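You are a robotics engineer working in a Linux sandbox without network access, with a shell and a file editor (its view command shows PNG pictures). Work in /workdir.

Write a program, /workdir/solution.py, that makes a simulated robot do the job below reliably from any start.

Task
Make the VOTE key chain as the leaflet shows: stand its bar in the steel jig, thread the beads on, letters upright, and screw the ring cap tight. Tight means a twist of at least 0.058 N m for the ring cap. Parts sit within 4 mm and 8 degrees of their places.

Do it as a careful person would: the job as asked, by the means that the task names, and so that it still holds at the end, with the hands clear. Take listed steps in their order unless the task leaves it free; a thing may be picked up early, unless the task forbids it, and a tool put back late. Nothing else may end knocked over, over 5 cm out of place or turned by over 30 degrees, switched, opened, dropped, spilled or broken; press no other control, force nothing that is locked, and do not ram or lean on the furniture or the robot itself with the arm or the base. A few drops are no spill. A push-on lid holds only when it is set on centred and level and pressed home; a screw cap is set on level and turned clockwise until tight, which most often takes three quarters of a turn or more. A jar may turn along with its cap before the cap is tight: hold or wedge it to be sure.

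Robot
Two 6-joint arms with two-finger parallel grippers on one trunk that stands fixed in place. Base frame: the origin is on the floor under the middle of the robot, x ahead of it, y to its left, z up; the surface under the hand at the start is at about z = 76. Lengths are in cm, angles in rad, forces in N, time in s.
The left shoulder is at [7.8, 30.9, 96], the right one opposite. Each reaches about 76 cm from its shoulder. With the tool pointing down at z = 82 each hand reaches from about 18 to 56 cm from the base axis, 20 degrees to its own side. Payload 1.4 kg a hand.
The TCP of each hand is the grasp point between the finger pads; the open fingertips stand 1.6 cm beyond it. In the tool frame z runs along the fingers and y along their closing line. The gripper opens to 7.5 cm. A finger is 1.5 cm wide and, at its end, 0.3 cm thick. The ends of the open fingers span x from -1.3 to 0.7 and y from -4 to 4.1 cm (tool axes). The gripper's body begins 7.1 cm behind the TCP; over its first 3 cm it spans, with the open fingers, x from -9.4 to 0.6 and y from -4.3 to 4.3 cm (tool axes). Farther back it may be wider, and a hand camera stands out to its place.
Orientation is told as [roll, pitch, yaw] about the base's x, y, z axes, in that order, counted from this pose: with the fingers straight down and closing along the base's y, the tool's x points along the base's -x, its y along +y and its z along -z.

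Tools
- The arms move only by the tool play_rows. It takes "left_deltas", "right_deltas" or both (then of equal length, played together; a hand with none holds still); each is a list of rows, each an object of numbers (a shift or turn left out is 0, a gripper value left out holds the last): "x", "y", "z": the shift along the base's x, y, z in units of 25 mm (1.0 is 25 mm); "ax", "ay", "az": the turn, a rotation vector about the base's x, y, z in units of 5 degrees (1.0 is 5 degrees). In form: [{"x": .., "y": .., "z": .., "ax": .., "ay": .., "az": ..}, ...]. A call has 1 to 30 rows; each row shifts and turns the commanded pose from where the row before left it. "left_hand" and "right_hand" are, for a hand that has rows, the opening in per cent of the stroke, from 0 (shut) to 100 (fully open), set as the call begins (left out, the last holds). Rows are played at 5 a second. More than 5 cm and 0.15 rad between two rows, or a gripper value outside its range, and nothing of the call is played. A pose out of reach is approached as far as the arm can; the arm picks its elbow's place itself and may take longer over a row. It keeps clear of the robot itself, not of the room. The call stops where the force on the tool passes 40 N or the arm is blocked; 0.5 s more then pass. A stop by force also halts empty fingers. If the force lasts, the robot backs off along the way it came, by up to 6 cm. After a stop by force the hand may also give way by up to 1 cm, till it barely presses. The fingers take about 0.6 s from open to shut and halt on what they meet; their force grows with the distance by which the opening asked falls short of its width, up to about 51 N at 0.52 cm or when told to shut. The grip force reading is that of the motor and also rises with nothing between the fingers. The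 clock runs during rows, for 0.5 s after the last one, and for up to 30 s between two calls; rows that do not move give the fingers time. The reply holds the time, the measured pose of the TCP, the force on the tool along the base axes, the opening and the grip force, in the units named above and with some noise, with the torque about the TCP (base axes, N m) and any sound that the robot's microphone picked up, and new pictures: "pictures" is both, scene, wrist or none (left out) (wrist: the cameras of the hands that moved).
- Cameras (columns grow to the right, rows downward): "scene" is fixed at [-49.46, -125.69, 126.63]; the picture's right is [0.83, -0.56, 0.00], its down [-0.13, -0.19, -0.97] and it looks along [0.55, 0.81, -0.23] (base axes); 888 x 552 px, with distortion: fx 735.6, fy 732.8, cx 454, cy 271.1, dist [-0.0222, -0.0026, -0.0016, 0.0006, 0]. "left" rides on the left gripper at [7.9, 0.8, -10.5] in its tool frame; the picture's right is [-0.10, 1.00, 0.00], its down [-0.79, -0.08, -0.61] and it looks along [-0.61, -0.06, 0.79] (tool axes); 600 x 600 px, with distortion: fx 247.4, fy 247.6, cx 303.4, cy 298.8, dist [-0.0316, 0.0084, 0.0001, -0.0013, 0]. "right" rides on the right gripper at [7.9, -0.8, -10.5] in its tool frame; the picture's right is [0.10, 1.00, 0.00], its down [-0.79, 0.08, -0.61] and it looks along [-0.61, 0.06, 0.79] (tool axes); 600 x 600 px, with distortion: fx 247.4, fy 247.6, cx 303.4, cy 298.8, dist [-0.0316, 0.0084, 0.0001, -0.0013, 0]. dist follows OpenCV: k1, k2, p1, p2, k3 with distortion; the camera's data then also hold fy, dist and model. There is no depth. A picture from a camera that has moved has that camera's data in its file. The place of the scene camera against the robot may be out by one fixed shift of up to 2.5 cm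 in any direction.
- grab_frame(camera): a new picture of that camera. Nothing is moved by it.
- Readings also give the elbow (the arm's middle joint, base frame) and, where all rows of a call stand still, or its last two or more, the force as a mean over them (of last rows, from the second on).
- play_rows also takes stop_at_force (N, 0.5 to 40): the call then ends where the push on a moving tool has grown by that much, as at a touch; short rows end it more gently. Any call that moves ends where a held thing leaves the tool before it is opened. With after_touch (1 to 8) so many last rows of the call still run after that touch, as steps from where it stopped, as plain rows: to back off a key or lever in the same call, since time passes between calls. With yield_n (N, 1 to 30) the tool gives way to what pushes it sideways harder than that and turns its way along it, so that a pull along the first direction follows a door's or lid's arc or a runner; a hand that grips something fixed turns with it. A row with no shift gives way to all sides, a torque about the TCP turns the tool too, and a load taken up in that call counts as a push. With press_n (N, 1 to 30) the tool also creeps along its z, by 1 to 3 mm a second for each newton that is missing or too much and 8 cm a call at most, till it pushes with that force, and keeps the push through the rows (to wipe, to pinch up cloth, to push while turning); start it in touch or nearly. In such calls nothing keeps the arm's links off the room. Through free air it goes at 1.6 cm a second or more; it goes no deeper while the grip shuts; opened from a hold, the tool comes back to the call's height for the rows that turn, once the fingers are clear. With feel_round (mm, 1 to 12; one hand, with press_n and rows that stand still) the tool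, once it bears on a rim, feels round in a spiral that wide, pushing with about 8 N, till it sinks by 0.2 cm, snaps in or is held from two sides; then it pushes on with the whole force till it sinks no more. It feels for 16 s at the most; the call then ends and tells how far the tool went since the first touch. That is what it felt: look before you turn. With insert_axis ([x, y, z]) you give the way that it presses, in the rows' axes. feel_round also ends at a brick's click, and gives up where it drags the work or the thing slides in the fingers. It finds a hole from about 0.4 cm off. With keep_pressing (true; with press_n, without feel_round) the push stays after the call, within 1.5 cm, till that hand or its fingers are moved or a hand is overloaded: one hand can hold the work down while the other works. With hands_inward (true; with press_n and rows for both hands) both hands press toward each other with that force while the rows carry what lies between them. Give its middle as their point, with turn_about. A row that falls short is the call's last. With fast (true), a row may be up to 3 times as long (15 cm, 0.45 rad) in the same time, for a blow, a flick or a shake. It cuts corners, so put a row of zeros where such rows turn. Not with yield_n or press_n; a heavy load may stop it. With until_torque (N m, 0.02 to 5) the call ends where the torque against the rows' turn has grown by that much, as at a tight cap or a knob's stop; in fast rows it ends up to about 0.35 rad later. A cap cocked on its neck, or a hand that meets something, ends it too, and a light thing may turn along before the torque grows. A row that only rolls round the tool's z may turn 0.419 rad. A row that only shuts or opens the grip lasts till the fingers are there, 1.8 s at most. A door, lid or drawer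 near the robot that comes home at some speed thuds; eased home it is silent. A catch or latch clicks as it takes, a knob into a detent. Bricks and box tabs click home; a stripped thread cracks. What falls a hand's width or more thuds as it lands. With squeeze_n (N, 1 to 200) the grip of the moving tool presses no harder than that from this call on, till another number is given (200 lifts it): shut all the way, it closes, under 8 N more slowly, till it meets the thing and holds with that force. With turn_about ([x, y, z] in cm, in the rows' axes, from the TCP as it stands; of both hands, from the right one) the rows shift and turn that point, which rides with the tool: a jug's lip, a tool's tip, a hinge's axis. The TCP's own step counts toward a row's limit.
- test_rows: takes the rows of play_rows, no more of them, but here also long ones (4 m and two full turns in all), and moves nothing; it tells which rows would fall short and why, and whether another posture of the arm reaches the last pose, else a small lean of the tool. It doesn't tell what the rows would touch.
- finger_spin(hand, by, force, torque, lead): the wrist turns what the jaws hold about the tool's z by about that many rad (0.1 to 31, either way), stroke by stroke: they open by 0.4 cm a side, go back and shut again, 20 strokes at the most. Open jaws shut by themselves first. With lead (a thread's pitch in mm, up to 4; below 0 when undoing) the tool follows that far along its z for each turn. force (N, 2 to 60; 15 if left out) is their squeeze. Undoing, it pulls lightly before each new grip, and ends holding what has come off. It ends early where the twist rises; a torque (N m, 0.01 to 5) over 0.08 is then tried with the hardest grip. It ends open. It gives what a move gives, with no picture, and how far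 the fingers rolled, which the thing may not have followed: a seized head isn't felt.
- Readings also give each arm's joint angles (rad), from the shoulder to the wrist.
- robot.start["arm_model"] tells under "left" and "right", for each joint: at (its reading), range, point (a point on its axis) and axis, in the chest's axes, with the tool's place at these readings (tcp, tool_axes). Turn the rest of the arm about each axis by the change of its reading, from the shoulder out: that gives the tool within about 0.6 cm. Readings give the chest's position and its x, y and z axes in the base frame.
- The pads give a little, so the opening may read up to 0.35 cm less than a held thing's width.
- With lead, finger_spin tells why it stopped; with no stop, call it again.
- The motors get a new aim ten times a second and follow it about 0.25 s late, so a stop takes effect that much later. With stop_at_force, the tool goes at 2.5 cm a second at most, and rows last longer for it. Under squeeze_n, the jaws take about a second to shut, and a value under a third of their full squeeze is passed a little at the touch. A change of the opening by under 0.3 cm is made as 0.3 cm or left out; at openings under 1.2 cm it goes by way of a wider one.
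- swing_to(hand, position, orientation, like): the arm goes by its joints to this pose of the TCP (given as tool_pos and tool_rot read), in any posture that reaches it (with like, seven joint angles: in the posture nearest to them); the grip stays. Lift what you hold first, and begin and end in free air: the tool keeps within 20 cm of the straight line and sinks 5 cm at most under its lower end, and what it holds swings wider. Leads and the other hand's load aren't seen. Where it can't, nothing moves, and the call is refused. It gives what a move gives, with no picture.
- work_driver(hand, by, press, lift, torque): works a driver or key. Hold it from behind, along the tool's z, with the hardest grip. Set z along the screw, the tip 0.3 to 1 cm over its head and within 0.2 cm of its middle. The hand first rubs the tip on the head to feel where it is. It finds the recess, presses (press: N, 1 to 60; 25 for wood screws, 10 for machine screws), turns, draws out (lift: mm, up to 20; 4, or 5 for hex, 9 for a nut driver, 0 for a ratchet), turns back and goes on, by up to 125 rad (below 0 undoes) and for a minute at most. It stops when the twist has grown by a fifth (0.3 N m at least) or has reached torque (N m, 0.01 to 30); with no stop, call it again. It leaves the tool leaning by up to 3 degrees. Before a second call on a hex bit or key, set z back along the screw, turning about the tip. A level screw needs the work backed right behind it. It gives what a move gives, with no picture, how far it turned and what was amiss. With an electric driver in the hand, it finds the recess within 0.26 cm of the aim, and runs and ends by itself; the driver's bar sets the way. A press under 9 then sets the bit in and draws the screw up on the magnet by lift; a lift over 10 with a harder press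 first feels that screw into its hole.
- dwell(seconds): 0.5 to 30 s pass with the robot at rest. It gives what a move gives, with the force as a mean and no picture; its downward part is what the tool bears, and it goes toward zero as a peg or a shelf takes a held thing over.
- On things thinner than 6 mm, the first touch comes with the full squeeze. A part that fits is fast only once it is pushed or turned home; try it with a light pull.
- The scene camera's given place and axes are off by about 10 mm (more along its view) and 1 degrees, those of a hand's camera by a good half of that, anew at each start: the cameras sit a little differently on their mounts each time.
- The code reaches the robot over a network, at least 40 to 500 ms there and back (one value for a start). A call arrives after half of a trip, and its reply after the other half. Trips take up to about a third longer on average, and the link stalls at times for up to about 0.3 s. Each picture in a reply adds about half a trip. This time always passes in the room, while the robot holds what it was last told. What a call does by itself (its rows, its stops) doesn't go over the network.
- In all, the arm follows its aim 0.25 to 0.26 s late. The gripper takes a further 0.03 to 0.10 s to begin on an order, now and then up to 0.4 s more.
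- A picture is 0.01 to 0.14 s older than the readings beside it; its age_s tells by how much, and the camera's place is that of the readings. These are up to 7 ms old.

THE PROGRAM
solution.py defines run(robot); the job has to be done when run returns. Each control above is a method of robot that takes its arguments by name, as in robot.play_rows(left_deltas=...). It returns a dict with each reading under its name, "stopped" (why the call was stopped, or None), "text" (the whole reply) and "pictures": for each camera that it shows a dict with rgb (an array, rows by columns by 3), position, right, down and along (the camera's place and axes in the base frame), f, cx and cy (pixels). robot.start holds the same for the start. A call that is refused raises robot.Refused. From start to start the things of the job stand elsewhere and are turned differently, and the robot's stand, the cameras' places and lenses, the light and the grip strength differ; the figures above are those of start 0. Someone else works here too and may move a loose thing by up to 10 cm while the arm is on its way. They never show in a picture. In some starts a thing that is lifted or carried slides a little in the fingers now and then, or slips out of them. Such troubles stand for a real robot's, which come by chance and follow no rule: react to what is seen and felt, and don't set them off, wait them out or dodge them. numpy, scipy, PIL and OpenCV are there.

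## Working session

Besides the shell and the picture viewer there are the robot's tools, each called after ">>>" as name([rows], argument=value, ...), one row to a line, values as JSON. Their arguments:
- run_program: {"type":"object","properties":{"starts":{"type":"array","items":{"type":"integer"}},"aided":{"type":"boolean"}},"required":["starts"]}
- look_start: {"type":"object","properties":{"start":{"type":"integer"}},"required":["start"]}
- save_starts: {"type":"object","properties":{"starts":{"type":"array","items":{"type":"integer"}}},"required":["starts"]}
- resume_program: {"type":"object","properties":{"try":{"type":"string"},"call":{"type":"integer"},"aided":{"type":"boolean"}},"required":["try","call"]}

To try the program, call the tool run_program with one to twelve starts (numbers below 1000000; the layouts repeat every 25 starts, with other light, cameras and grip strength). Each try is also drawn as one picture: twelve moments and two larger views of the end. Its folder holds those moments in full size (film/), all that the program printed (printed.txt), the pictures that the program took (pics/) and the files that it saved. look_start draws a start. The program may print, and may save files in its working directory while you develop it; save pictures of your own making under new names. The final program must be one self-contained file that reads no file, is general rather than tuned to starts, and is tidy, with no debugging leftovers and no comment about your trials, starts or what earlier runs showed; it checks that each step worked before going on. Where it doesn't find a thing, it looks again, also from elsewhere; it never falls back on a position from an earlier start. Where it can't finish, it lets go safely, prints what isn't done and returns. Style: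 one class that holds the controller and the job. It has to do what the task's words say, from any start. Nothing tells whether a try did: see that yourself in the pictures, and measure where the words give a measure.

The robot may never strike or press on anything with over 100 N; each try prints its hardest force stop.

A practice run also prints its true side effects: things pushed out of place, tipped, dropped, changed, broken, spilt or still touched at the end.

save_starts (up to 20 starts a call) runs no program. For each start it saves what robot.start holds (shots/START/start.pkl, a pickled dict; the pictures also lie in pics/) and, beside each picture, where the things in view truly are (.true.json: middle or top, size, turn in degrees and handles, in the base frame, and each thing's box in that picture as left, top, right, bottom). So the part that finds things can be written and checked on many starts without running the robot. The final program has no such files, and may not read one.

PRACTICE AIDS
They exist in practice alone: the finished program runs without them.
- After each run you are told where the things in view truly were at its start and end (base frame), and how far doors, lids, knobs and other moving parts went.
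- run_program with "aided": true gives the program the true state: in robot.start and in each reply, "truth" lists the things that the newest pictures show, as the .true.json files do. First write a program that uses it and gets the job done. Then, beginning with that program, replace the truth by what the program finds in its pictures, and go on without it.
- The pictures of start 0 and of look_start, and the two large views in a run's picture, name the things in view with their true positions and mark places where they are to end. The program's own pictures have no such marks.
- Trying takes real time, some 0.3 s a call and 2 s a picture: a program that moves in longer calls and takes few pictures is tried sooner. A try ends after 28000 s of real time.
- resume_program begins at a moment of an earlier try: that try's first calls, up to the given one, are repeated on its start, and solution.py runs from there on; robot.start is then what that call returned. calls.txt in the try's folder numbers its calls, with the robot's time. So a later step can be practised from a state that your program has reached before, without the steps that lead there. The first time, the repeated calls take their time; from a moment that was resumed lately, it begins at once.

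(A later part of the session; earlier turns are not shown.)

```bash
cd /workdir; cat dev/p5.py dev/p6.py
```

```text
    # ------------------------------------------------------------ getting to know the bench

    def take_in(self, views, spreads):
        """Adds views to those of the bench, learns the arms' errors from them all and finds the board."""
        for view in views:
            view.features = find_features(view)
            self.pairs += [(len(self.views), k, *shared) for k, known in enumerate(self.views)
                           if (shared := match_features(view, known))]
            self.views.append(view)
        self.shift_views(inv(self.level))
        adjust(self.views, self.pairs, self.errors, spreads)
        board = find_board(self.high)
        if board is None:
            raise RuntimeError("the board is not to be seen")
        board, score = fit(board_model, views_of(self.views, board[:3, 3], 16, 4.0), board, blurs=(0.15, 0.1))
        if score < 0.15:
            raise RuntimeError("the board is no longer where it was")
        self.board = pose(rz(heading(board[:3, 0])), [*board[:2, 3], TABLE + BOARD[2]])
        self.level = self.board @ inv(board)
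        self.shift_views(self.level)

    def shift_views(self, T):
        for view in self.views:
            view.T = T @ view.T

    def tiles(self, centre=None, radius=np.inf):
        """The middles of square tiles that cover the bench round the board, or their part round centre."""
        board, front = (apply(inv(self.edge), T[:3, 3]) for T in (self.board, self.leaflet))
        xs, ys = np.arange(TILE / 2, front[0] + 9, TILE), board[1] + np.arange(-36, 27, TILE)
        tiles = apply(self.edge, list(itertools.product(xs, ys, [0.8])))
        leaflet = self.obstacles()[3:4]
        return [tile for tile in tiles if clearance(tile[None], 0.0, leaflet) > -1.5
                and (centre is None or np.hypot(*(tile - centre)[:2]) < radius)]

    def scan(self):
        """Pictures of the bench from high up, with both wrists turned many ways."""
        views = []
        for right, left in SCAN:
            goals = {hand: pose(aim(rad(yaw), rad(pitch)), [x, y, z])
                     for hand, (x, y, z, yaw, pitch) in zip(HANDS, (right, left))}
            if self.leaflet is None:
                paths = {hand: self.joint_path(hand, [self.joints_to_read(hand, goals[hand])]) for hand in HANDS}
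                self.move(paths, dict.fromkeys(HANDS, STROKE))
                views += [self.snap(hand) for hand in HANDS]
            else:
                views += [self.snap(hand) for hand in HANDS if self.try_travel(hand, goals[hand])]
        return views

    def map_bench(self):
        """Finds the table's edge, the leaflet, the jig and the bar, which the hands have to keep clear of."""
        self.edge, self.bare = find_table(self.high)
        leaflet = find_leaflet(self.high, triangulate(self.views, self.pairs), self.board)
        if leaflet is None:
            raise RuntimeError("the leaflet is not to be seen")
        self.leaflet, known = leaflet, self.parts.get("jig")
        jig, score = find_jig(self.views, self.tiles(), not self.placed, [] if known is None else [known])
        if score < 0.3:
            raise RuntimeError("the jig is not to be seen")
        if known is not None and jig[:3, 0] @ known[:3, 0] < 0:
            jig = jig @ pose(rz(np.pi))
        stack = ORDER[:self.placed]
        self.parts = {name: jig @ inv(known) @ T if name in stack else T
                      for name, T in self.parts.items() if name in stack or self.is_held(name)}
        self.parts["jig"] = jig
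        self.identify(self.views, [apply(self.board, BLOCK_AT + 1.5 * UP)], 0.3, ["bar"])
        if "bar" in self.parts and norm(self.parts["bar"][:3, 3] - apply(self.board, BLOCK_AT)) < 0.6:
            self.parts["bar"] = pose(self.board[:3, :3], self.parts["bar"][:3, 3])

    def close_views(self):
        """Pictures of the board and the jig from nearby."""
        jig, views = self.parts["jig"][:3, 3], []
        along = sorted((apply(self.board, (x, y, 0.0)) for x, y in ((-9, -4), (-5, 3), (0, -4), (5, 3), (11, -2))),
                       key=lambda place: place[1])
        for place in along[::-1]:
            views += self.inspect(place, 2, ("left",), reach=15.0, slope=rad(50))
        self.park("left")
        for place in along[2::-1] + [jig]:
            views += self.inspect(place, 2, ("right",), reach=15.0, slope=rad(50))
        return views + self.inspect(jig + 9 * UP, 3, ("right",), reach=15.0, slope=rad(20), apart=1.0)

    def survey(self):
        """Looks the whole bench over; the same pictures calibrate the arms."""
        known = [body_of(name, T) for name, T in self.parts.items() if name in ORDER[self.placed:] and not self.is_held(name)]
        self.high, self.views, self.pairs = self.scan(), [], []
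        self.take_in(self.high, (20, 12, 8, 5, 3, 2, 1.5, 1, 0.7, 0.5, 0.5, 0.5))
        self.map_bench()
        self.take_in(self.close_views(), (6, 4, 3, 2, 1.5, 1, 0.7, 0.5, 0.5))
        self.map_bench()
        name = ORDER[len(self.mounted)]
        if self.placed > len(self.mounted) and not self.check_seated(name, []):
            self.placed -= 1
            del self.parts[name]
        doubtful = self.look_for(known, [self.high, self.views])
        if name not in self.parts:
            self.check_seated(name, [], 0.33)
        if self.missing():
            board, views = apply(inv(self.edge), self.board[:3, 3]), []
            for side in (22, 14, 6, -2, -10, -20, -30):
                views += self.inspect(apply(self.edge, board + (0.0, side, 0.0)), 3, reach=19.0)
            doubtful += self.look_for([], [views])
        for find in best_first(doubtful):
            self.enter(find, 0.19)

    # ------------------------------------------------------------ finding the parts

    def missing(self):
        return [name for name in ORDER if name not in self.parts]

    def is_vacant(self, place):
        boxes = self.obstacles()
        return clearance(place[None], 0.0, boxes[3:5] + boxes[5 + len(PEGS):]) > 0.35

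    def recognise(self, kinds, views, place):
        """The find that fits the views best at a place; it counts for less where the fingers have shut in vain."""
        finds, doubt = [], 0.04 * sum(norm(place - miss) < 1.2 for miss in self.misses)
        for kind in kinds:
            if all(find.score < 0.5 for find in finds):
                T, score = search(kind, views, place)
                finds.append(Record(kind=kind, T=T, place=place, score=score - doubt - 0.06 * (kind == "round")))
        return best_first(finds)[0]

    def enter(self, find, least):
        """Takes a find for a missing part if it is at least that good; tells whether it did."""
        names = [name for name in self.missing() if name.endswith(find.kind)]
        if not names or find.score < least or not self.is_vacant(body_of(find.kind, find.T)):
            return False
        self.parts[names[0]] = squared_up(find.kind, find.T)
        return True

    def identify(self, views, places, least, names=ORDER):
        """Enters the missing parts that the views show at these places; gives the finds left in doubt."""
        doubtful = []
        for place in places:
            wanted, boxes = {name.split()[-1] for name in names if name not in self.parts}, self.obstacles()
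            if wanted and self.is_vacant(place):
                open_views = [view for view in views if not is_hidden(place, place - view.T[:3, 3], boxes)]
                seen = max(views_of(open_views, place, 6), views_of(views, place, 3), key=len)
                if len(seen) > 1 and (kinds := [kind for kind in kinds_for(colour_at(seen, place)) if kind in wanted]):
                    find = self.recognise(kinds, seen, place)
                    doubtful += [] if self.enter(find, least) else [find]
        return doubtful

    def look_for(self, places, batches):
        """Searches these places and then the bench in batches of views, looks closer where in doubt, and gives what stays so."""
        doubtful, tried = self.identify(batches[-1], places, 0.42), list(places)
        areas = [(self.tiles(), (0.0, BOARD[2]), 20), (self.tiles(self.parts["jig"][:3, 3], 1.3 * TILE), (JIG[2],), 3)]
        for views in batches:
            if self.missing():
                places = [T[:3, 3] for tiles, heights, count in areas
                          for T in sweep(lump_model, views, tiles, [np.eye(3)], heights, 0.2, 1.0)[:count]]
                places = [place for place in places if all(norm(place - other) > 0.5 for other in tried)]
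                tried += places
                doubtful += self.identify(batches[-1], places, 0.42)
        for find in [find for find in best_first(doubtful) if find.score > 0.18 and self.is_vacant(find.place)][:6]:
            if self.missing() and self.is_vacant(find.place):
                doubtful += self.identify(self.inspect(find.place, 3), [find.place], 0.35)
        return doubtful

    def find_again(self, name):
        """Looks at a part that was put down, since it may have settled another way."""
        place, kind = body_of(name, self.parts[name]), name.split()[-1]
        views = self.inspect(place, 3)
        del self.parts[name]
        if len(views) > 1:
            T = search(kind, views, place)[0]
            find = self.recognise([kind], aligned(model_of(name), views, T), body_of(name, T))
            self.enter(find, {"cube": 0.35, "round": 0.18}.get(kind_of(name), 0.26))

    def confirm(self, name, hand, within=0.5):
        """Sets a hand's pose right against a resting part; False where its camera doesn't show that part there."""
        model = functools.partial(bar_model, BLOCK[2]) if name == "bar" else model_of(name)
        shift = misplacement(self.snap(hand), Record(model=model, T=self.parts[name], point=np.zeros(3)), within, within)
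        if shift is not None:
            self.bias[hand] = self.bias[hand] + shift
        return shift is not None

    # ------------------------------------------------------------ planning

    def effort(self, hand, T, opening, boxes, rise):
        """How awkward it is for a hand to come down onto T from that far over it; None where it can't."""
        slack = self.slack(hand, T)
        if slack < 0.04 or (slack := min(slack, self.slack(hand, shifted(T, rise * UP)))) < 0.04:
            return None
        centres, radii = hand_balls(hand, T, opening)
        if (floor := clearance(centres, radii, boxes[:2])) < -0.2 or (gap := clearance(centres, radii, boxes[2:], 2.0)) < -0.1:
            return None
        low = clearance(centres + 0.5 * UP, radii, boxes[:2])
        grazing = 40 * (max(0.02 - floor, 0.0) + max(0.1 - gap, 0.0))
        pitch = np.arctan2(-T[2, 0], -T[2, 2])
        posture = min(1.5 * (pitch - 0.4) ** 2, 2.0) + 4 * T[2, 1] ** 2
        return 0.08 / slack + 0.25 / max(gap, 0.1) + 0.3 / max(low, 0.1) + grazing + posture

    def outlook(self, hand, T):
        """How badly both cameras could watch a small part meet the bar's tip, with the hand that holds it at T."""
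        sight = -T[:3, :3] @ self.eye(hand)[:3, 3]
        away = abs(wrap(-SIDE[hand] * heading(sight) - rad(65)))
        return 4 * np.clip(away - rad(40), 0.0, 1.0) + 4 * (T[2, 0] > 0.5) if dip(sight) < rad(44) else np.inf

    def holds_at(self, name, T, keys, boxes, rise, plain=True, known=None, watched=False):
        """For each of these pairs of hand and kind of hold, the cost and the grasp that take or leave a part at T best."""
        found, known = {}, {} if known is None else known
        for option in grasps_for(kind_of(name)):
            up = T[2, :3] @ option.T[:3, :3]
            if up[2] > 0.2 or abs(up[1]) > 0.6 or (plain and option.opening < option.width + 0.9):
                continue
            for key in keys.intersection(itertools.product(HANDS, [option.key])):
                tool = shifted(T @ option.T, 0.3 * UP * (plain and option.key[0] == "rim"))
                extra = option.cost + 4.0 * self.setbacks[name, key] + (self.outlook(key[0], tool) if watched else 0.0)
                if found.get(key, (1e3,))[0] < extra + 2.0:
                    continue
                mark = (key[0], option.opening, (tool[:3].round(2) + 0.0).tobytes())
                if mark not in known:
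                    known[mark] = self.effort(key[0], tool, option.opening, boxes, rise)
                if known[mark] is not None and known[mark] + extra < found.get(key, (np.inf,))[0]:
                    found[key] = (known[mark] + extra, option)
        return found

    def spots(self, name):
        """Free places to put a part down: handy for the right hand, for the left, for both, and near the part."""
        reach = norm(corners_of(name), axis=1).max() if name in ("bar", "cap") else 0.0
        places = [np.r_[x, y, TABLE] for x, y, room in self.bare if room >= 2.5 + 0.4 * reach]
        places += [apply(self.board, (x, 0.0, 0.0)) for x in (-6.0, -3.0, 0.2, 3.4, 6.6, 9.8) if reach < 6]
        boxes = self.obstacles([name])
        boxes = boxes[2:5] + boxes[5 + len(PEGS):]
        gaps = np.array([min(clearance(place[None] + UP, 0.0, boxes), 7.0) for place in places])
        places, gaps = np.array(places)[gaps > 2.6 + 0.4 * reach], gaps[gaps > 2.6 + 0.4 * reach]
        far = {hand: np.abs(norm(places[:, :2] - shoulder(hand)[:2], axis=1) - 35) for hand in HANDS}
        near = norm(places - self.parts[name][:3, 3], axis=1)
        costs = (far["right"] + 0.1 * near, far["left"] + 0.3 * near, np.maximum(*far.values()), far["right"] + near)
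        return [places[k] for k in {int(np.argmin(cost - 1.5 * gaps + 4 * self.whim(name, len(gaps)))) for cost in costs}]

    def whim(self, name, count=None):
        """A random cost that makes the choices differ after troubles with a part."""
        return self.random.uniform(0.0, 1.5 * min(self.setbacks[name], 3), count)

    def plan(self, name, goals, top, keys):
        """The next move that brings a part down from the height top to a goal (pose, cost) in one of these holds.

        It names a hand, its grasp, where to take the part and whether that is the goal or a rest on the way.
        """
        boxes, onward, known = self.obstacles([name]), {}, {}
        for T, extra in goals:
            holds = self.holds_at(name, T, keys, boxes, top - T[2, 3], watched=top > TABLE + BAR_LENGTH)
            for key, (cost, option) in holds.items():
                if (cost := cost + extra + self.whim(name)) < onward.get(key, (np.inf,))[0]:
                    onward[key] = (cost, T, option, True)
        first = {(hand, load.grasp.key): (0.0, load.grasp) for hand, load in self.load.items() if load is not None}
        first = first or self.holds_at(name, self.parts[name], holds_of(name), boxes, hover_for(name), False)

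        def best(holds):
            return min([(cost + onward[key][0], key) for key, (cost, _) in holds.items() if key in onward],
                       default=(np.inf, None))

        for useful, enough in ((set(first) | set(onward), 7.5), (holds_of(name), 18.0)):
            if best(first)[0] < enough:
                break
            rests = [shifted(T, spot) for spot in self.spots(name) for T in rests_for(kind_of(name))]
            rests = [(T, self.holds_at(name, T, useful, boxes, hover_for(name), True, known)) for T in rests]
            for T, holds in rests * 3:
                rest_cost = best(holds)[0] + 3.0
                for key, (cost, option) in holds.items():
                    if cost + rest_cost < onward.get(key, (np.inf,))[0]:
                        onward[key] = (cost + rest_cost, T, option, False)
        key = best(first)[1]
        if key is None:
            raise RuntimeError("no way to take the %s" % name)
        (_, T, there, final), here = onward[key], first[key][1]
        return Record(key=key, grasp=here, to=pose(T[:3, :3] @ there.T[:3, :3] @ here.T[:3, :3].T, T[:3, 3]), final=final)

    # ------------------------------------------------------------ taking and leaving parts

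    def holds(self, hand):
        """Whether the fingers stand as wide as their load is."""
        width = self.load[hand].grasp.width
        return max(width - 0.45, 0.3 * width) < self.width(hand) < width + 0.3

    def held_pose(self, hand):
        return self.tool(hand) @ self.load[hand].T

    def carrying(self, hand, T):
        """The tool's pose that has the held part at T."""
        return T @ inv(self.load[hand].T)

    def see_load(self, hand, strict=True):
        """Corrects the held part's place in the hand, where it may have slid, by a new view; gives that view."""
        load, held, view = self.load[hand], self.held_pose(hand), self.snap(hand)
        right, down, _ = sight_axes(view, apply(held, load.grasp.point))
        shift, score = track(model_of(load.name), view, held, np.array([0.25 * right, 0.8 * down]), 0.05)
        if not self.holds(hand) or (strict and score < 0.18):
            raise RuntimeError("the %s isn't in the fingers as it should be" % load.name)
        self.parts[load.name] = shifted(held, shift * (score >= 0.18))
        load.T = inv(self.tool(hand)) @ self.parts[load.name]
        return view

    def close_in(self, name, hand, goal):
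        """Comes down round a part under the eye of the hand's camera; False where it is gone or something is in the way."""
        if not self.confirm(name, hand, 0.7):
            return False
        self.slide(hand, shifted(goal, 2.0 * UP), step=0.7)
        if not self.confirm(name, hand):
            return False
        for again in (False, True, True):
            self.lower(hand, goal, 0.6 if again else 1.6, 0.4, again)
            self.confirm(name, hand, 0.25)
            off = between(self.tool(hand), goal)[3:]
            if norm(off) > 0.7 or (norm(off * [1.0, 1.0, 0.6]) < 0.16 and abs(off @ goal[:3, 1]) < 0.09):
                break
        return norm(off * [1.0, 1.0, 0.7]) < 0.4

    def take_hold(self, name, hand, option, hover, squeeze):
        """Goes to that height over a part, comes down and shuts the fingers on it."""
        # For a hold on the cap with their very tips, the fingers have to go right down to what it lies on.
        by_tips = name == "cap" and apply(inv(option.T), option.point)[2] > 1.3
        goal = shifted(self.parts[name] @ option.T, -0.12 * by_tips * UP)
        self.travel(hand, shifted(goal, hover * UP), option.opening)
        if self.close_in(name, hand, goal):
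            self.grip(hand, 0.0, squeeze_n=TOUCH)
            self.grip(hand, 0.0, squeeze_n=squeeze)
            T = pose(option.T[:3, :3].T, (inv(self.tool(hand)) @ self.parts[name])[:3, 3])
            self.load[hand] = Record(name=name, grasp=option, seated=False, T=shifted(T, [0.0, -apply(T, option.point)[1], 0.0]))
            if self.holds(hand):
                return
            self.load[hand] = None
            self.misses.append(body_of(name, self.parts[name]))
            self.grip(hand, max(option.opening, self.width(hand) + 0.6))
        self.slide(hand, shifted(goal, hover * UP))
        raise RuntimeError("the %s could not be taken where it was" % name)

    def pick(self, name, hand, option):
        self.take_hold(name, hand, option, hover_for(name), LIGHT if option.key[0] == "rim" else SQUEEZE)
        self.slide(hand, shifted(self.tool(hand), 3.0 * UP))
        self.see_load(hand)

    def let_go(self, hand, T):
        """Opens the fingers, leaving their load at T, and draws them off."""
        load, width = self.load[hand], max(self.load[hand].grasp.width, self.width(hand))
        self.parts[load.name], self.load[hand] = T, None
        if "ring" in load.grasp.key[0]:
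            self.grip(hand, load.grasp.opening)
            over = shifted(self.tool(hand), RING_HOVER * UP)
            inward = unit((shoulder(hand) - over[:3, 3]) * [1, 1, 0])
            self.slide(hand, shifted(over, 0.7 * inward * (self.slack(hand, over) < 0.06)))
        else:
            self.grip(hand, width + min(load.grasp.opening - load.grasp.width, 0.9))
            self.withdraw(hand)

    def put_down(self, hand, T):
        """Lowers the held part to T, or as near as the fingertips let it come, and lets go."""
        self.travel(hand, shifted(self.carrying(hand, T), 3.0 * UP))
        self.slide(hand, shifted(self.carrying(hand, T), 1.5 * UP))
        self.see_load(hand, False)
        floor = clearance(*hand_balls(hand, self.carrying(hand, T), self.width(hand)), self.obstacles()[:2], 0.0)
        self.lower(hand, shifted(self.carrying(hand, T), -floor * UP), 1.2)
        self.let_go(hand, T)

    def set_aside(self, hand):
        load = self.load[hand]
        rests = [shifted(T, spot) for spot in self.spots(load.name) for T in rests_for(kind_of(load.name))]
        goals = [(shifted(T, rise * UP), 10 * rise) for T in rests for rise in (0.0, 0.4, 0.8)]
        self.put_down(hand, self.plan(load.name, goals, TABLE + 5.0, {(hand, load.grasp.key)}).to)

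    def fetch(self, name, goals, top, hands=HANDS[:1]):
        """Gets a part into a hand, held so that it can come down onto one of the goals; tells the hand and the goal."""
        for _ in range(6):
            if name not in self.parts:
                raise RuntimeError("the %s is not to be found" % name)
            self.attempt = (name, None)
            step = self.plan(name, goals, top, holds_of(name, hands, ("holes", "rim")))
            hand, self.attempt = step.key[0], (name, step.key)
            if self.load[hand] is None:
                self.pick(name, hand, step.grasp)
            if step.final:
                return hand, step.to
            self.put_down(hand, step.to)
            self.find_again(name)
        raise RuntimeError("the %s could not be turned the right way" % name)
```

```bash
cd /workdir; cat dev/p7.py; cat dev/wrap.py; cat dev/build.sh
```

```text
    # ------------------------------------------------------------ working at the jig

    def post_observer(self, hand, target, working):
        """Stands the other hand where it sees target slantwise from beyond this one's fingers, clear of these poses."""
        def dislike(sight):
            return 2.5 * abs(abs(wrap(heading(sight) - own)) - rad(128)) + 0.8 * abs(dip(sight) - rad(20))

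        own = heading(target - (working[0] @ self.eye(hand))[:3, 3])
        balls = [thinned(*self.balls(hand, T, 3.0)) for T in working]
        T = self.viewpoint(OTHER[hand], target, 15.0, dislike, tuple(map(np.concatenate, zip(*balls))))[1]
        way = None if T is None else self.route(OTHER[hand], T, self.width(OTHER[hand]))
        if way is None:
            self.park(OTHER[hand])
        else:
            self.move({OTHER[hand]: self.joint_path(OTHER[hand], way)})
        return way is not None

    def mark_shift(self, view, hand, mark, *within):
        """The shift that makes a view show a mark in its place, past the load of this hand, or None."""
        return misplacement(masked(view, apply(self.held_pose(hand), corners_of(self.load[hand].name))), mark, *within)

    def sight_load(self, hand, mark, watched):
        """Finds out where the held part truly is against a mark: by the hand's own camera, and how far off by the other."""
        own, load, other = self.see_load(hand), self.load[hand], OTHER[hand]
        self.bias[other] = np.zeros(3)
        across = self.mark_shift(side := self.snap(other), hand, mark, 0.9, 0.3) if watched else None
        if (shift := self.mark_shift(own, hand, mark, 0.6, 0.6, 0.19 if across is None else 0.08)) is None:
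            raise RuntimeError("the jig is no longer where it was")
        self.bias[hand] = self.bias[hand] + shift
        if across is not None:
            self.bias[other] = across
            self.judge_distance(hand, sight_axes(own, apply(self.held_pose(hand), load.grasp.point))[2], self.located(side))

    def judge_distance(self, hand, away, side):
        """Finds out by a view from the side how far the held part is off along away, its own camera's line of sight."""
        load, earlier = self.load[hand], away * (away @ self.bias[hand])
        held, model = shifted(self.held_pose(hand), -earlier), model_of(load.name)
        right, down, _ = sight_axes(side, apply(held, load.grasp.point))
        side.clear = np.ones_like(side.clear)
        shift, score = track(functools.partial(past_finger, model, load.T, self.width(hand)), side, held,
                             np.array([0.7 * away, 0.4 * down]), 0.04)
        if score > 0.31 and abs(away @ right) > 0.3:
            self.bias[hand] = self.bias[hand] - earlier + 0.8 * away * (shift @ right) / (away @ right)

    def pushes_aside(self, hand, mark, watched):
        """Whether the held bead has pushed the bar aside, as a round one does that misses it."""
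        for eye in [hand] + [OTHER[hand]] * watched:
            shift = self.mark_shift(view := self.snap(eye), hand, mark, 1.2, 0.3)
            if shift is not None and abs(shift @ sight_axes(view, apply(mark.T, mark.point))[0]) > 0.32:
                return True
        return False

    def feed(self, hand, mouth, end, mark, push, least, within):
        """Lines the held part up over mouth, its pose where it meets its mate, and gets it in by least or more."""
        name, over = self.load[hand].name, shifted(mouth, APPROACH * UP)
        self.travel(hand, self.carrying(hand, over))
        sight = apply(mark.T, mark.point) - (self.carrying(hand, mouth) @ self.eye(hand))[:3, 3]
        gap = np.clip(0.45 + 0.9 * np.tan(dip(sight)), 0.7, 0.7 if name == "bar" else 1.3)
        working = [self.carrying(hand, T) for T in (mouth, over, end)]
        watched = self.post_observer(hand, apply(mark.T, mark.point) + UP, working)
        # The hand's own camera can't tell near from far, so later tries aim a little short and a little beyond.
        for beyond in (0.0, 0.0, -2.2, 2.2):
            aside = beyond * within * unit(sight * [1, 1, 0])
            standing = shifted(mouth, aside + gap * UP)
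            self.slide(hand, self.carrying(hand, over), self.carrying(hand, standing), step=0.4)
            for _ in range(4):
                self.sight_load(hand, mark, watched)
                off = between(self.held_pose(hand), standing)
                if norm(off[3:5]) < within and abs(off[5]) < 0.35 and norm(off[:3]) < rad(2):
                    break
                self.lower(hand, self.carrying(hand, standing))
            self.lower(hand, self.carrying(hand, shifted(mouth, aside - push * UP)), push + gap - 0.1, 0.2)
            sunk = self.held_pose(hand)[2, 3] < mouth[2, 3] - least
            if sunk and not (kind_of(name) == "round" and self.pushes_aside(hand, mark, watched)):
                self.placed, self.load[hand].seated = len(self.mounted) + 1, True
                return watched
        self.slide(hand, self.carrying(hand, over))
        raise RuntimeError("the %s won't go into place" % name)

    def seat(self, name, T):
        """The pose of a part in its place on the jig, turned about the bar as it is at T."""
        R = rz(heading(T[:3, 0])) @ CUBE_SIDES[int(T[2, 2] < 0)]
        if name == "bar":
            jig = self.parts["jig"]
            R = rz(-wrap(heading(T[:3, 0]) - heading(jig[:3, 0]), np.pi / 2)) @ R
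            return pose(R, apply(jig, -SOCKET_DEPTH * UP))
        depth = min(PITCH * self.turned / (2 * np.pi), THREAD) * (name == "cap")
        return pose(R, apply(self.parts["bar"], (seat_height(name) - depth) * UP))

    def leave(self, hand, watched):
        """Lets the held part go into its seat and checks that it is there."""
        name = self.load[hand].name
        self.let_go(hand, self.seat(name, self.held_pose(hand)))
        if not self.check_seated(name, [self.snap(eye) for eye in [hand] + [OTHER[hand]] * watched]):
            raise RuntimeError("the %s is not to be seen in its place" % name)

    def check_seated(self, name, views, least=0.25):
        """Counts a part as mounted if these views, or else new ones, show it in its seat, and notes its turn there."""
        seat = self.seat(name, self.parts.get(name, self.parts["jig"]))
        model = functools.partial(bar_model, SOCKET_DEPTH) if name == "bar" else model_of(name)
        turns = {"cube": np.arange(-30, 46, 15), "cap": np.arange(-75, 91, 15)}.get(kind_of(name), [0])
        for look in range(2):
            if look or len(views) < 2:
                views = self.inspect(seat[:3, 3] + 2.0 * UP * (name == "bar"), 3, reach=14.0, slope=rad(30), apart=1.0)
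            if len(views) > 1:
                options = best_of(model, views, seat[:3, 3], [seat[:3, :3] @ rz(rad(turn)) for turn in turns],
                                  grid_of(0.15, 0.15), 0.12, 2, reach=14.0 if name == "bar" else 5.0)
                T, score = best_fit(model, views, options, sway=(0.01, 0.01, 0.12, 0.12, 0.12, 0.15), trust=0.03)
                if score > least and norm(T[:3, 3] - seat[:3, 3]) < 0.5:
                    self.parts[name] = self.seat(name, T)
                    self.placed = ORDER.index(name) + 1
                    self.mounted = ORDER[:self.placed]
                    return True
        return False

    def bar_tip(self):
        """The bar's tip as a mark to line parts up with."""
        bar, near = self.parts["bar"], [name for name in self.mounted[1:] if seat_height(name) > BAR_LENGTH - 5.0]
        beads = [(model_of(name), inv(bar) @ self.parts[name]) for name in near]
        covered = max([BAR_LENGTH - 5.0] + [seat_height(name) + half_height(name) for name in near])
        return Record(model=functools.partial(stack_model, beads, covered), T=bar, point=BAR_LENGTH * UP)

    # ------------------------------------------------------------ the steps of the job

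    def stand_bar(self):
        jig = self.parts["jig"]
        goals = [(jig @ pose(rz(yaw), -SOCKET_DEPTH * UP), 0.0) for yaw in YAWS[::6]]
        hand, end = self.fetch("bar", goals, jig[2, 3] + APPROACH)
        socket = Record(model=jig_model, T=jig, point=np.zeros(3))
        watched = self.feed(hand, shifted(end, SOCKET_DEPTH * UP), end, socket, SOCKET_DEPTH, SOCKET_DEPTH - 0.5, 0.07)
        self.leave(hand, watched)

    def thread(self, name):
        """Leads a bead down the bar, letter upright and square with the jig, as far as the hand has room."""
        bar, lowest, mouth = self.parts["bar"], seat_height(name) + 0.25, BAR_LENGTH + half_height(name)
        sides = CUBE_SIDES[:1] if name in ("V", "T", "E") else CUBE_SIDES[:2]
        turns = [rz(yaw + AHEAD) @ side for side in sides for yaw in (YAWS[::6] if name in LETTERS else YAWS)]
        drops = [drop for drop in (0.0, 1.5, 3.0) if drop == 0 or lowest + drop < mouth - 4.0]
        goals = [(bar @ pose(R, (lowest + drop) * UP), drop * (1.0 if name in LETTERS else 0.6)) for R in turns for drop in drops]
        hand, end = self.fetch(name, goals, bar[2, 3] + mouth + APPROACH)
        watched = self.feed(hand, pose(end[:3, :3], apply(bar, mouth * UP)), end, self.bar_tip(), 1.1, 0.6, 0.14)
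        self.play({hand: self.line_path(hand, [self.carrying(hand, end)], 0.4)}, stop_at_force=20.0)
        self.leave(hand, watched)

    def turn_cube(self, name, by):
        """Turns the topmost cube about the bar; False where the hand can't get at it."""
        T, boxes = self.parts[name], self.obstacles([name])
        turned = pose(rz(by) @ T[:3, :3], T[:3, 3])
        holds = self.holds_at(name, T, holds_of(name, ["right"]), boxes, HOVER)
        for _, option in sorted(holds.values(), key=lambda hold: hold[0])[:4]:
            if (self.effort("right", turned @ option.T, option.opening, boxes, HOVER) is not None
                    and self.try_travel("right", shifted(T @ option.T, HOVER * UP), option.opening)):
                self.take_hold(name, "right", option, HOVER, SQUEEZE)
                self.mounted, self.load["right"].seated = self.mounted[:-1], True
                self.slide("right", self.carrying("right", shifted(turned, 0.1 * UP)))
                self.leave("right", False)
                return True
        return False

    def square_up(self, name):
        """Turns the topmost cube square with the jig, for as long as new views show it askew."""
        while self.looks_left[name]:
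            self.looks_left[name] -= 1
            T = self.parts[name]
            turn = turn_seen(model_of(name), self.inspect(T[:3, 3], 3, slope=rad(50), apart=1.0), T)
            self.parts[name] = pose(rz(turn) @ T[:3, :3], T[:3, 3])
            skew = wrap(heading(T[:3, 0]) + turn - heading(self.parts["jig"][:3, 0]) - AHEAD, np.pi / 2)
            if abs(skew) < rad(3.4) or not self.turn_cube(name, -skew):
                self.looks_left[name] = 0

    def set_cap(self):
        """Sets the cap on the bar's tip, where it rests by itself."""
        bar, self.turned = self.parts["bar"], 0.0
        goals = [(bar @ pose(rz(yaw), (BAR_LENGTH - 0.35) * UP), 0.0) for yaw in YAWS]
        hand, end = self.fetch("cap", goals, bar[2, 3] + BAR_LENGTH + APPROACH, HANDS)
        mouth = pose(end[:3, :3], apply(bar, BAR_LENGTH * UP))
        self.leave(hand, self.feed(hand, mouth, end, self.bar_tip(), CAP_MOUTH + 0.15, 0.25, 0.09))

    def longest_stroke(self):
        """The grasp on the ring from which the right hand turns the cap best, and by how many degrees."""
        cap, boxes, found = self.parts["cap"], self.obstacles(["cap"]), []
        for option in grasps_for("cap"):
            if "ring" in option.key[0] and (cost := self.effort("right", cap @ option.T, option.opening, boxes, RING_HOVER)):
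                def reaches(turn):
                    T = cap @ pose(rz(-rad(turn))) @ option.T
                    return (min(self.slack("right", T), self.slack("right", shifted(T, RING_HOVER * UP))) > 0.03
                            and self.room("right", T, option.opening, boxes) > 0.8)

                most = 180 if option.key[0] == "ring flat" else 90
                arc = max(itertools.takewhile(reaches, range(0, most + 1, 10)), default=0)
                found.append((arc - 5 * cost + 0.2 * most, arc, option))
        _, arc, option = max(found, key=lambda stroke: stroke[0] if stroke[1] >= 20 else -np.inf, default=(0, 0, None))
        if arc < 20:
            raise RuntimeError("the cap can't be turned where the jig stands")
        return option, arc

    def twist(self, cap, start, end):
        """Turns the held cap clockwise from start to end degrees beyond that pose; tells where the torque stopped it."""
        stops = [self.carrying("right", cap @ pose(rz(-rad(turn)), -0.2 * UP)) for turn in np.arange(end, start + 3, -6)[::-1]]
        why = self.play({"right": self.line_path("right", stops, 0.5)}, until_torque=TWIST)
        if why and "torque" not in why:
            raise RuntimeError("a turn was cut short: %s" % why)
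        return np.degrees(wrap(-heading((inv(cap) @ self.held_pose("right"))[:3, 0]) - np.pi / 2)) + 90 if why else None

    def screw_cap(self):
        """Screws the cap down stroke by stroke until it refuses to turn on; early in the thread it has to do so thrice."""
        self.park("left")
        refusals = 0
        for _ in range(40):
            option, arc = self.longest_stroke()
            cap = self.parts["cap"]
            self.attempt = ("cap", ("right", option.key))
            self.take_hold("cap", "right", option, RING_HOVER, FIRM)
            self.load["right"].T, self.load["right"].seated = inv(option.T), True
            stop = self.twist(cap, 0, arc)
            if stop is not None and stop < arc - 30:
                again = self.twist(cap, stop, arc)
                refusals += again is not None and again < stop + 25
                stop = again
            turn, refusals = (rad(arc), 0) if stop is None else (rad(stop), refusals)
            self.turned += turn
            self.tight = refusals >= (1 if PITCH * self.turned / (2 * np.pi) > 0.75 * THREAD else 3)
            self.let_go("right", self.seat("cap", cap @ pose(rz(-turn))))
            if self.tight:
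                return
        raise RuntimeError("the cap doesn't get tight")

    # ------------------------------------------------------------ the whole job

    def work(self):
        self.survey()
        for hand, load in self.load.items():
            if load is not None and self.setbacks[load.name] % 2 == 0 and self.tried(lambda: self.set_aside(hand)):
                self.find_again(load.name)
        for name in ORDER[len(self.mounted):]:
            if self.mounted and self.mounted[-1] in LETTERS:
                self.square_up(self.mounted[-1])
            if name == "bar":
                self.stand_bar()
            elif name == "cap":
                self.set_cap()
            else:
                self.thread(name)
        self.screw_cap()

    def recover(self):
        """After a trouble, lets go of what is on the jig or lost, and gets both hands into free air."""
        self.setbacks.update([self.attempt, self.attempt[0]])
        self.attempt, self.mounted = (None, None), self.mounted[:len(ORDER) - 1]
        for hand, load in self.load.items():
            if load is not None and load.seated:
                self.let_go(hand, self.seat(load.name, self.held_pose(hand)))
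            elif load is not None and not self.holds(hand):
                self.load[hand] = None
                del self.parts[load.name]
        for hand in HANDS * (self.leaflet is not None):
            if self.room(hand, self.tool(hand), self.width(hand), self.obstacles()) < 1.5:
                self.withdraw(hand)

    def stand_clear(self):
        for hand in HANDS * (self.leaflet is not None):
            if self.load[hand] is not None:
                self.set_aside(hand)
            self.park(hand)

    def tried(self, step):
        """Whether a step ran to its end."""
        try:
            step()
        except Exception as trouble:
            print("Trouble: %s." % trouble)
            return False
        return True

    def run(self):
        for _ in range(12):
            if self.tried(self.work):
                break
            self.tried(self.recover)
        self.tried(self.stand_clear)
        left = ["put on the " + name for name in ORDER[len(self.mounted):]] + ["tighten the cap"] * (not self.tight)
        print("Not done: %s." % ", ".join(left) if left else "The key chain is made and its cap is tight.")


def run(robot):
    KeyChainJob(robot).run()
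import os; os.environ['OMP_NUM_THREADS']='1'; os.environ['OPENBLAS_NUM_THREADS']='1'
import sys,time,pickle,traceback,glob; sys.path.insert(0,'/workdir/dev')
import main as M
from main import *
cv2.setNumThreads(1)
np.set_printoptions(suppress=True,precision=2,linewidth=200)
K6=np.array([57.3]*3+[1]*3)
NAMES={'V':'blue v bead','O':'silver o bead','T':'red t bead','E':'gold e bead','round':'round bead','cap':'ring cap','jig':'beading jig','bar':'key chain bar'}
S=Record(calls=0,depth=0,t=0,truth=[],all={},ov=0,draw=False,f=None,snaps=0,ck=False,job=None)
def log(*a):
    if S.f is None: S.f=open('log.txt','a')
    print('%4d %6.1f c%5.1f'%(S.calls,S.t,time.process_time()),'  '*S.depth,*a,file=S.f,flush=True)
def draw(v,model,T,half,n=200,c=None,T0=None):
    c=T[:3,3] if c is None else c
    d=unit(c-v.T[:3,3]); r=unit(np.cross(d,UP)); dn=np.cross(d,r); g=np.linspace(-half,half,n)
    im=cv2.remap(v.rgb,project(v,c+g[None,:,None]*r+g[:,None,None]*dn).astype(np.float32),None,cv2.INTER_CUBIC)
    for TT,col in ((T0,(255,0,255)),(T,(0,255,0))):
      if model and TT is not None:
        rows=model(apply(inv(TT),v.T[:3,3])); L=(apply(TT,rows[:,:3])-v.T[:3,3])@np.array([r,dn,d]).T
        uv=(L[:,:2]/L[:,2:]*norm(c-v.T[:3,3])+half)/(2*half)*(n-1)
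        for p in uv[::2 if col[0] else 1]:
            if abs(p).max()<3000: cv2.circle(im,tuple(np.int32(p*16)),10,col,-1,cv2.LINE_AA,4)
    return im
def mname(m): return getattr(m,'__name__',None) or m.func.__name__+str(m.args)
_fit=M.fit
def fit_logged(model,views,T,*a,**k):
    R,s=_fit(model,views,T,*a,**k)
    if model is board_model and len(views)>10: log('BOARD s=%.2f'%s,between(T,R)*K6,np.array([agreement(model,close_ups([v],R[:3,3],16,0.1),R,R[None,:3,:3],R[None,:3,3])[0] for v in views]))
    if S.draw and sys._getframe(1).f_code.co_name not in('<listcomp>','<genexpr>','search','best_fit','find_jig'):
        p=model(apply(inv(R),views[0].T[:3,3]))[:,:3]; mid=(p.min(0)+p.max(0))/2; half=norm(p-mid,axis=1).max()+0.7
        S.ov+=1; ims=[draw(v,model,R,half,220,apply(R,mid),T) for v in views[:3]]
        im=np.ascontiguousarray(np.hstack(ims)); cv2.putText(im,'%d %.2f'%(S.ov,s),(3,14),0,0.5,(255,120,0),1,cv2.LINE_AA)
        cv2.imwrite('ov%03d.jpg'%S.ov,im[:,:,::-1],[cv2.IMWRITE_JPEG_QUALITY,92])
        log('fit ov%d'%S.ov,mname(model),''.join(v.hand[0] for v in views),'s=%.2f'%s,'turn',between(T,R)[:3]*57.3,'shift',apply(R,mid)-apply(T,mid))
    return R,s
M.fit=fit_logged
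_track=M.track
def track_logged(model,view,T,shifts,*a,**k):
    d,s=_track(model,view,T,shifts,*a,**k); R=shifted(T,d)
    if S.draw:
        mid,half=extent(model,view,R); S.ov+=1
        im=np.ascontiguousarray(draw(view,model,R,half+0.7,220,apply(R,mid),T)); cv2.putText(im,'%d %.2f'%(S.ov,s),(3,14),0,0.5,(255,120,0),1,cv2.LINE_AA)
        cv2.imwrite('ov%03d.jpg'%S.ov,im[:,:,::-1],[cv2.IMWRITE_JPEG_QUALITY,92])
        log('fit ov%d'%S.ov,mname(model)[:22],view.hand[0],'s=%.2f'%s,'turn 0.0','shift',d*10,'rda',sight_axes(view,apply(T,mid))@d*10)
    return d,s
M.track=track_logged
S.drops=[]; RNG=np.random.default_rng()
def drop(f,k):
    h='left' if 'left_deltas' in k else 'right'; l=S.job.load[h]; rows=k[h+'_deltas']
    if l is None or l.seated or l.name not in S.drops or len(k)>1 or len(rows)<4 or RNG.random()>0.4: return f(**k)
    S.drops.remove(l.name); n=int(RNG.integers(1,len(rows)))
    f(**{h+'_deltas':rows[:n]}); f(**{h+'_deltas':[{}],h+'_hand':min(100,(S.job.width(h)+0.8)*100/STROKE)})
    r=dict(f(**{h+'_deltas':[{}]*3,h+'_hand':0.0})); r['stopped']='the held thing left the tool'; log('!! DROP',l.name,r[h+'_tool_pos']); print('DROP',l.name,r[h+'_tool_pos'])
    return r
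class Proxy:
    def __init__(s,robot): s.r=robot; s.start=robot.start; s.Refused=robot.Refused; s.note(robot.start)
    def note(s,r):
        S.t=r.get('time_s',S.t)
        if r.get('truth'):
            S.truth=[t for t in r['truth'] if 'centre' in t]
            for t in S.truth: S.all[t['name'],tuple(np.round(np.array(t['centre'][:2])/2))]=t
    def __getattr__(s,n):
        f=getattr(s.r,n)
        def g(**k):
            r=drop(f,k) if n=='play_rows' and S.drops else f(**k); S.calls+=1; s.note(r)
            if n!='grab_frame':
                h='left' if 'left_deltas' in k and 'right_deltas' not in k else k.get('hand','right')
                if S.draw or r.get('stopped'): log('>',n[:4],h[0],len(k.get(h+'_deltas',[])),{a:(round(b,2) if isinstance(b,float) else b) for a,b in k.items() if 'deltas' not in a} or '','p',np.array(r[h+'_tool_pos']),'tr',np.round((S.job.command[h][:3,3]-r[h+'_tool_pos'])*10).astype(int) if S.job else '','F',np.array(r[h+'_wrist_force']),'M',np.array(r[h+'_ft_torque']),'w',r[h+'_width'],r[h+'_finger_force'],r.get('stopped') or '',[l for l in r['text'].split('\n') if 'sound' in l or 'hear' in l] or '')
            elif S.draw: log('>snap',k['camera'])
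            return r
        return g
def tr(name):
    return [t for t in S.truth if t['name']==NAMES[name.split()[-1]]]
def trs(*names): return ' | '.join('%s %s y%s t%s'%(n,np.array(t['centre']),t.get('yaw'),t.get('tilt')) for n in names for t in tr(n))
def brief(x):
    if isinstance(x,np.ndarray):
        if x.shape==(4,4): return '[%s z%s]'%(x[:3,3],x[:3,2])
        return str(x) if x.size<7 else 'arr'
    if isinstance(x,(list,tuple)): return '(%s)'%','.join(map(brief,x)) if len(x)<4 or isinstance(x[0],str) else 'list%d'%len(x)
    if isinstance(x,Record): return '{%s}'%' '.join('%s=%s'%(k,brief(v)) for k,v in vars(x).items() if k in('hand','key','grasp','to','final','opening','name','cost','kind','score','place'))
    if isinstance(x,set): return "set"
    if isinstance(x,float): return '%.2f'%x
    return mname(x) if callable(x) else str(x)
QUIET={'judge_distance','missing','is_vacant','enter','located','seat','skew','mark_shift','outlook','whim','snap','eye','joints','tool_at','tool','joints_to_read','slack','width','play','joint_path','line_path','obstacles','is_held','room','other_balls','effort','holds_at','held_pose','carrying','snap','slide','tiles','travel','route','viewpoint','anchored','settle','grip','spots','try_travel','move','shift_views','backward','lower','inspect','balls','holds','bar_tip','tried','run','work'}
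def wrapm(n,f):
    def g(self,*a,**k):
        log(n,*map(brief,a)); S.depth+=1
        if n=='survey': S.draw=False
        try: r=f(self,*a,**k)
        except Exception as e:
            if S.depth==1: log('!!',repr(e),'@','>'.join(x.name for x in traceback.extract_tb(e.__traceback__) if x.name!='g')); S.draw=True
            raise
        finally: S.depth-=1
        if r is not None and r is not True: log(' =',n,brief(r))
        if n in('see_load','confirm','sight_load') and S.truth:
            nm=self.load[a[0]].name if n!='confirm' else a[0]
            log('   truth',belief(self,nm,self.held_pose(a[0]) if n!='confirm' else self.parts[nm]),'|',belief(self,'bar',self.parts['bar']) if self.mounted else '')
        if n=='survey':
            r0=compare(self); S.draw=True
        if n in('survey','thread','stand_bar','set_cap') and S.ck: save(self,n+str(len(self.mounted))+'_%d'%S.calls)
        if n in('thread','stand_bar','set_cap','screw_cap','square_up') and S.truth: log('   TRUTH',' | '.join(belief(self,m,self.parts[m]) for m in ['jig']+self.mounted))
        return r
    return g
for n,f in list(vars(KeyChainJob).items()):
    if callable(f) and not n.startswith('_') and n not in QUIET: setattr(KeyChainJob,n,wrapm(n,f))
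def gauge(j):
    tb=[t for k,t in S.all.items() if k[0]=='bead board']
    if not tb: return None
    tb=tb[0]; dy=wrap(heading(j.board[:3,0])-rad(tb['yaw']),np.pi)
    return pose(rz(dy),j.board[:3,3]*[1,1,0])@pose(p=-np.array(tb['centre'])*[1,1,0])
def mid(n,T): return apply(T,{'bar':(0,0,6.4),'cap':(0,0,2.15),'jig':(0,0,-1.1)}.get(n,(0,0,0)))
def belief(j,n,T):
    if getattr(j,'G',None) is None or not tr(n): return ''
    t=min(tr(n),key=lambda t:norm(mid(n,T)-apply(j.G,t['centre'])))
    return '%s%s y%s t%s err%s dyaw%.0f tilt%.0f'%(n,np.array(t['centre']),t.get('yaw'),t.get('tilt'),np.round((mid(n,T)-apply(j.G,t['centre']))*10,1),np.degrees(wrap(heading(T[:3,0])-heading(j.G[:3,0])-rad(t.get('yaw') or 0),np.pi/2)),np.degrees(np.arccos(min(1,T[2,2]))))
_snap=KeyChainJob.snap
def snap(self,hand):
    v=_snap(self,hand)
    if S.draw:
        d=dict(vars(v)); d['rgb']=cv2.imencode('.png',v.rgb,[cv2.IMWRITE_PNG_COMPRESSION,1])[1]; d['clear']=cv2.imencode('.png',v.clear)[1]
        pickle.dump(dict(view=d,truth=S.truth,G=getattr(self,'G',None),parts=self.parts,load=self.load,tools={h:self.tool(h) for h in HANDS},widths={h:self.width(h) for h in HANDS},mounted=self.mounted),open('v%04d.pkl'%S.calls,'wb'))
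    return v
KeyChainJob.snap=snap
def save(j,tag):
    d={k:v for k,v in vars(j).items() if k not in('robot','views','pairs','high')}
    d['reply']={k:v for k,v in d['reply'].items() if k!='pictures'}
    pickle.dump((d,S.calls,S.ov),open('ck_%s.pkl'%tag,'wb')); log('CHECKPOINT',tag,'call',S.calls)
def defaults(d):
    d.setdefault('mounted',[]); d.setdefault('lead',{h:np.zeros(3) for h in HANDS}); d.setdefault('calibrated',True)
    return dict(dict(misses=[],looks_left=dict.fromkeys(LETTERS,4),bias={h:np.zeros(3) for h in HANDS},placed=len(d['mounted']),turned=0.0,tight=False,attempt=(None,None),setbacks=collections.Counter(),random=np.random.default_rng(0)),**d)
def restore(robot,path):
    j=KeyChainJob.__new__(KeyChainJob); d,S.calls,ov=pickle.load(open(path,'rb')); vars(j).update(defaults(d)); j.views=[]; j.pairs=[]; j.high=[]
    j.robot=Proxy(robot); S.job=j; S.ck=S.draw=True
    if 'right_tool_pos' in robot.start: j.reply=robot.start
    return j
def fresh(robot):
    S.ck=True
    S.job=KeyChainJob(Proxy(robot)); return S.job
def compare(j):
    tb=[t for k,t in S.all.items() if k[0]=='bead board']
    if not tb: return
    tb=tb[0]; dy=wrap(heading(j.board[:3,0])-rad(tb['yaw']),np.pi)
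    G=pose(rz(dy),j.board[:3,3]*[1,1,0])@pose(p=-np.array(tb['centre'])*[1,1,0]); out=[]
    A,B=[],[]
    for n,T in j.parts.items():
        t=min((t['centre'] for k,t in S.all.items() if k[0]==NAMES[n.split()[-1]]),key=lambda c:norm(mid(n,T)-apply(G,c)),default=None)
        if t is not None and n!='cap' and norm(mid(n,T)-apply(G,t))<0.8: A+=[t]*(1+2*(n=='jig')); B+=[mid(n,T)]*(1+2*(n=='jig'))
    if len(A)>4 and np.ptp(np.array(A)[:,:2],axis=0).max()>8:
        A,B=np.array(A)*[1,1,0],np.array(B)*[1,1,0]; a,b=A-A.mean(0),B-B.mean(0)
        R=rz(np.arctan2(np.cross(a,b)[:,2].sum(),(a*b).sum())); G=pose(R,B.mean(0)-R@A.mean(0))
    for n,T in j.parts.items():
        c=apply(T,{'bar':(0,0,6.4),'cap':(0,0,2.15),'jig':(0,0,-1.1)}.get(n,(0,0,0)))
        e=min((c-apply(G,t['centre']) for k,t in S.all.items() if k[0]==NAMES[n.split()[-1]]),key=norm,default=np.full(3,9.))
        out.append('%s %s'%(n,np.round(e*10).astype(int)))
    j.G=G; log('ERR mm',' '.join(out)); return ' '.join(out)
def guarded(f):
    def run(robot):
        try: f(robot)
        except Exception: log(traceback.format_exc()); print(traceback.format_exc()[-400:])
        print('calls',S.calls,'t %.0f cpu %.0f'%(S.t,time.process_time()))
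    return run
cd /workdir/dev; cat p1.py p2.py p2b.py p3.py p4.py $(ls p5.py p6.py p7.py 2>/dev/null) > main.py; python3 -c "import main"
```

```bash
cd /workdir; bash dev/build.sh; cat solution.py; cp solution.py dev/sol_drop.py; cat dev/sol_dev.py; cp dev/main.py solution.py
```

```text
import sys; sys.path.insert(0,'/workdir/dev')
from wrap import *
@guarded
def run(robot):
    j=fresh(robot)
    S.drops={28:['bar','T'],31:['first round','cap'],35:['E','last round'],37:['bar','cap'],41:['O','first round'],46:['V','cap']}[int(os.getcwd().split('start')[-1])]
    for _ in range(6):
        if j.tried(j.work): break
        j.tried(j.recover)
    j.tried(j.stand_clear); print('mounted',len(j.mounted),'tight',j.tight)
import sys; sys.path.insert(0,'/workdir/dev')
from wrap import *
@guarded
def run(robot):
    j=fresh(robot)
    for _ in range(4):
        if j.tried(j.work): break
        j.tried(j.recover)
    j.tried(j.stand_clear); print('mounted',len(j.mounted),'tight',j.tight)
```

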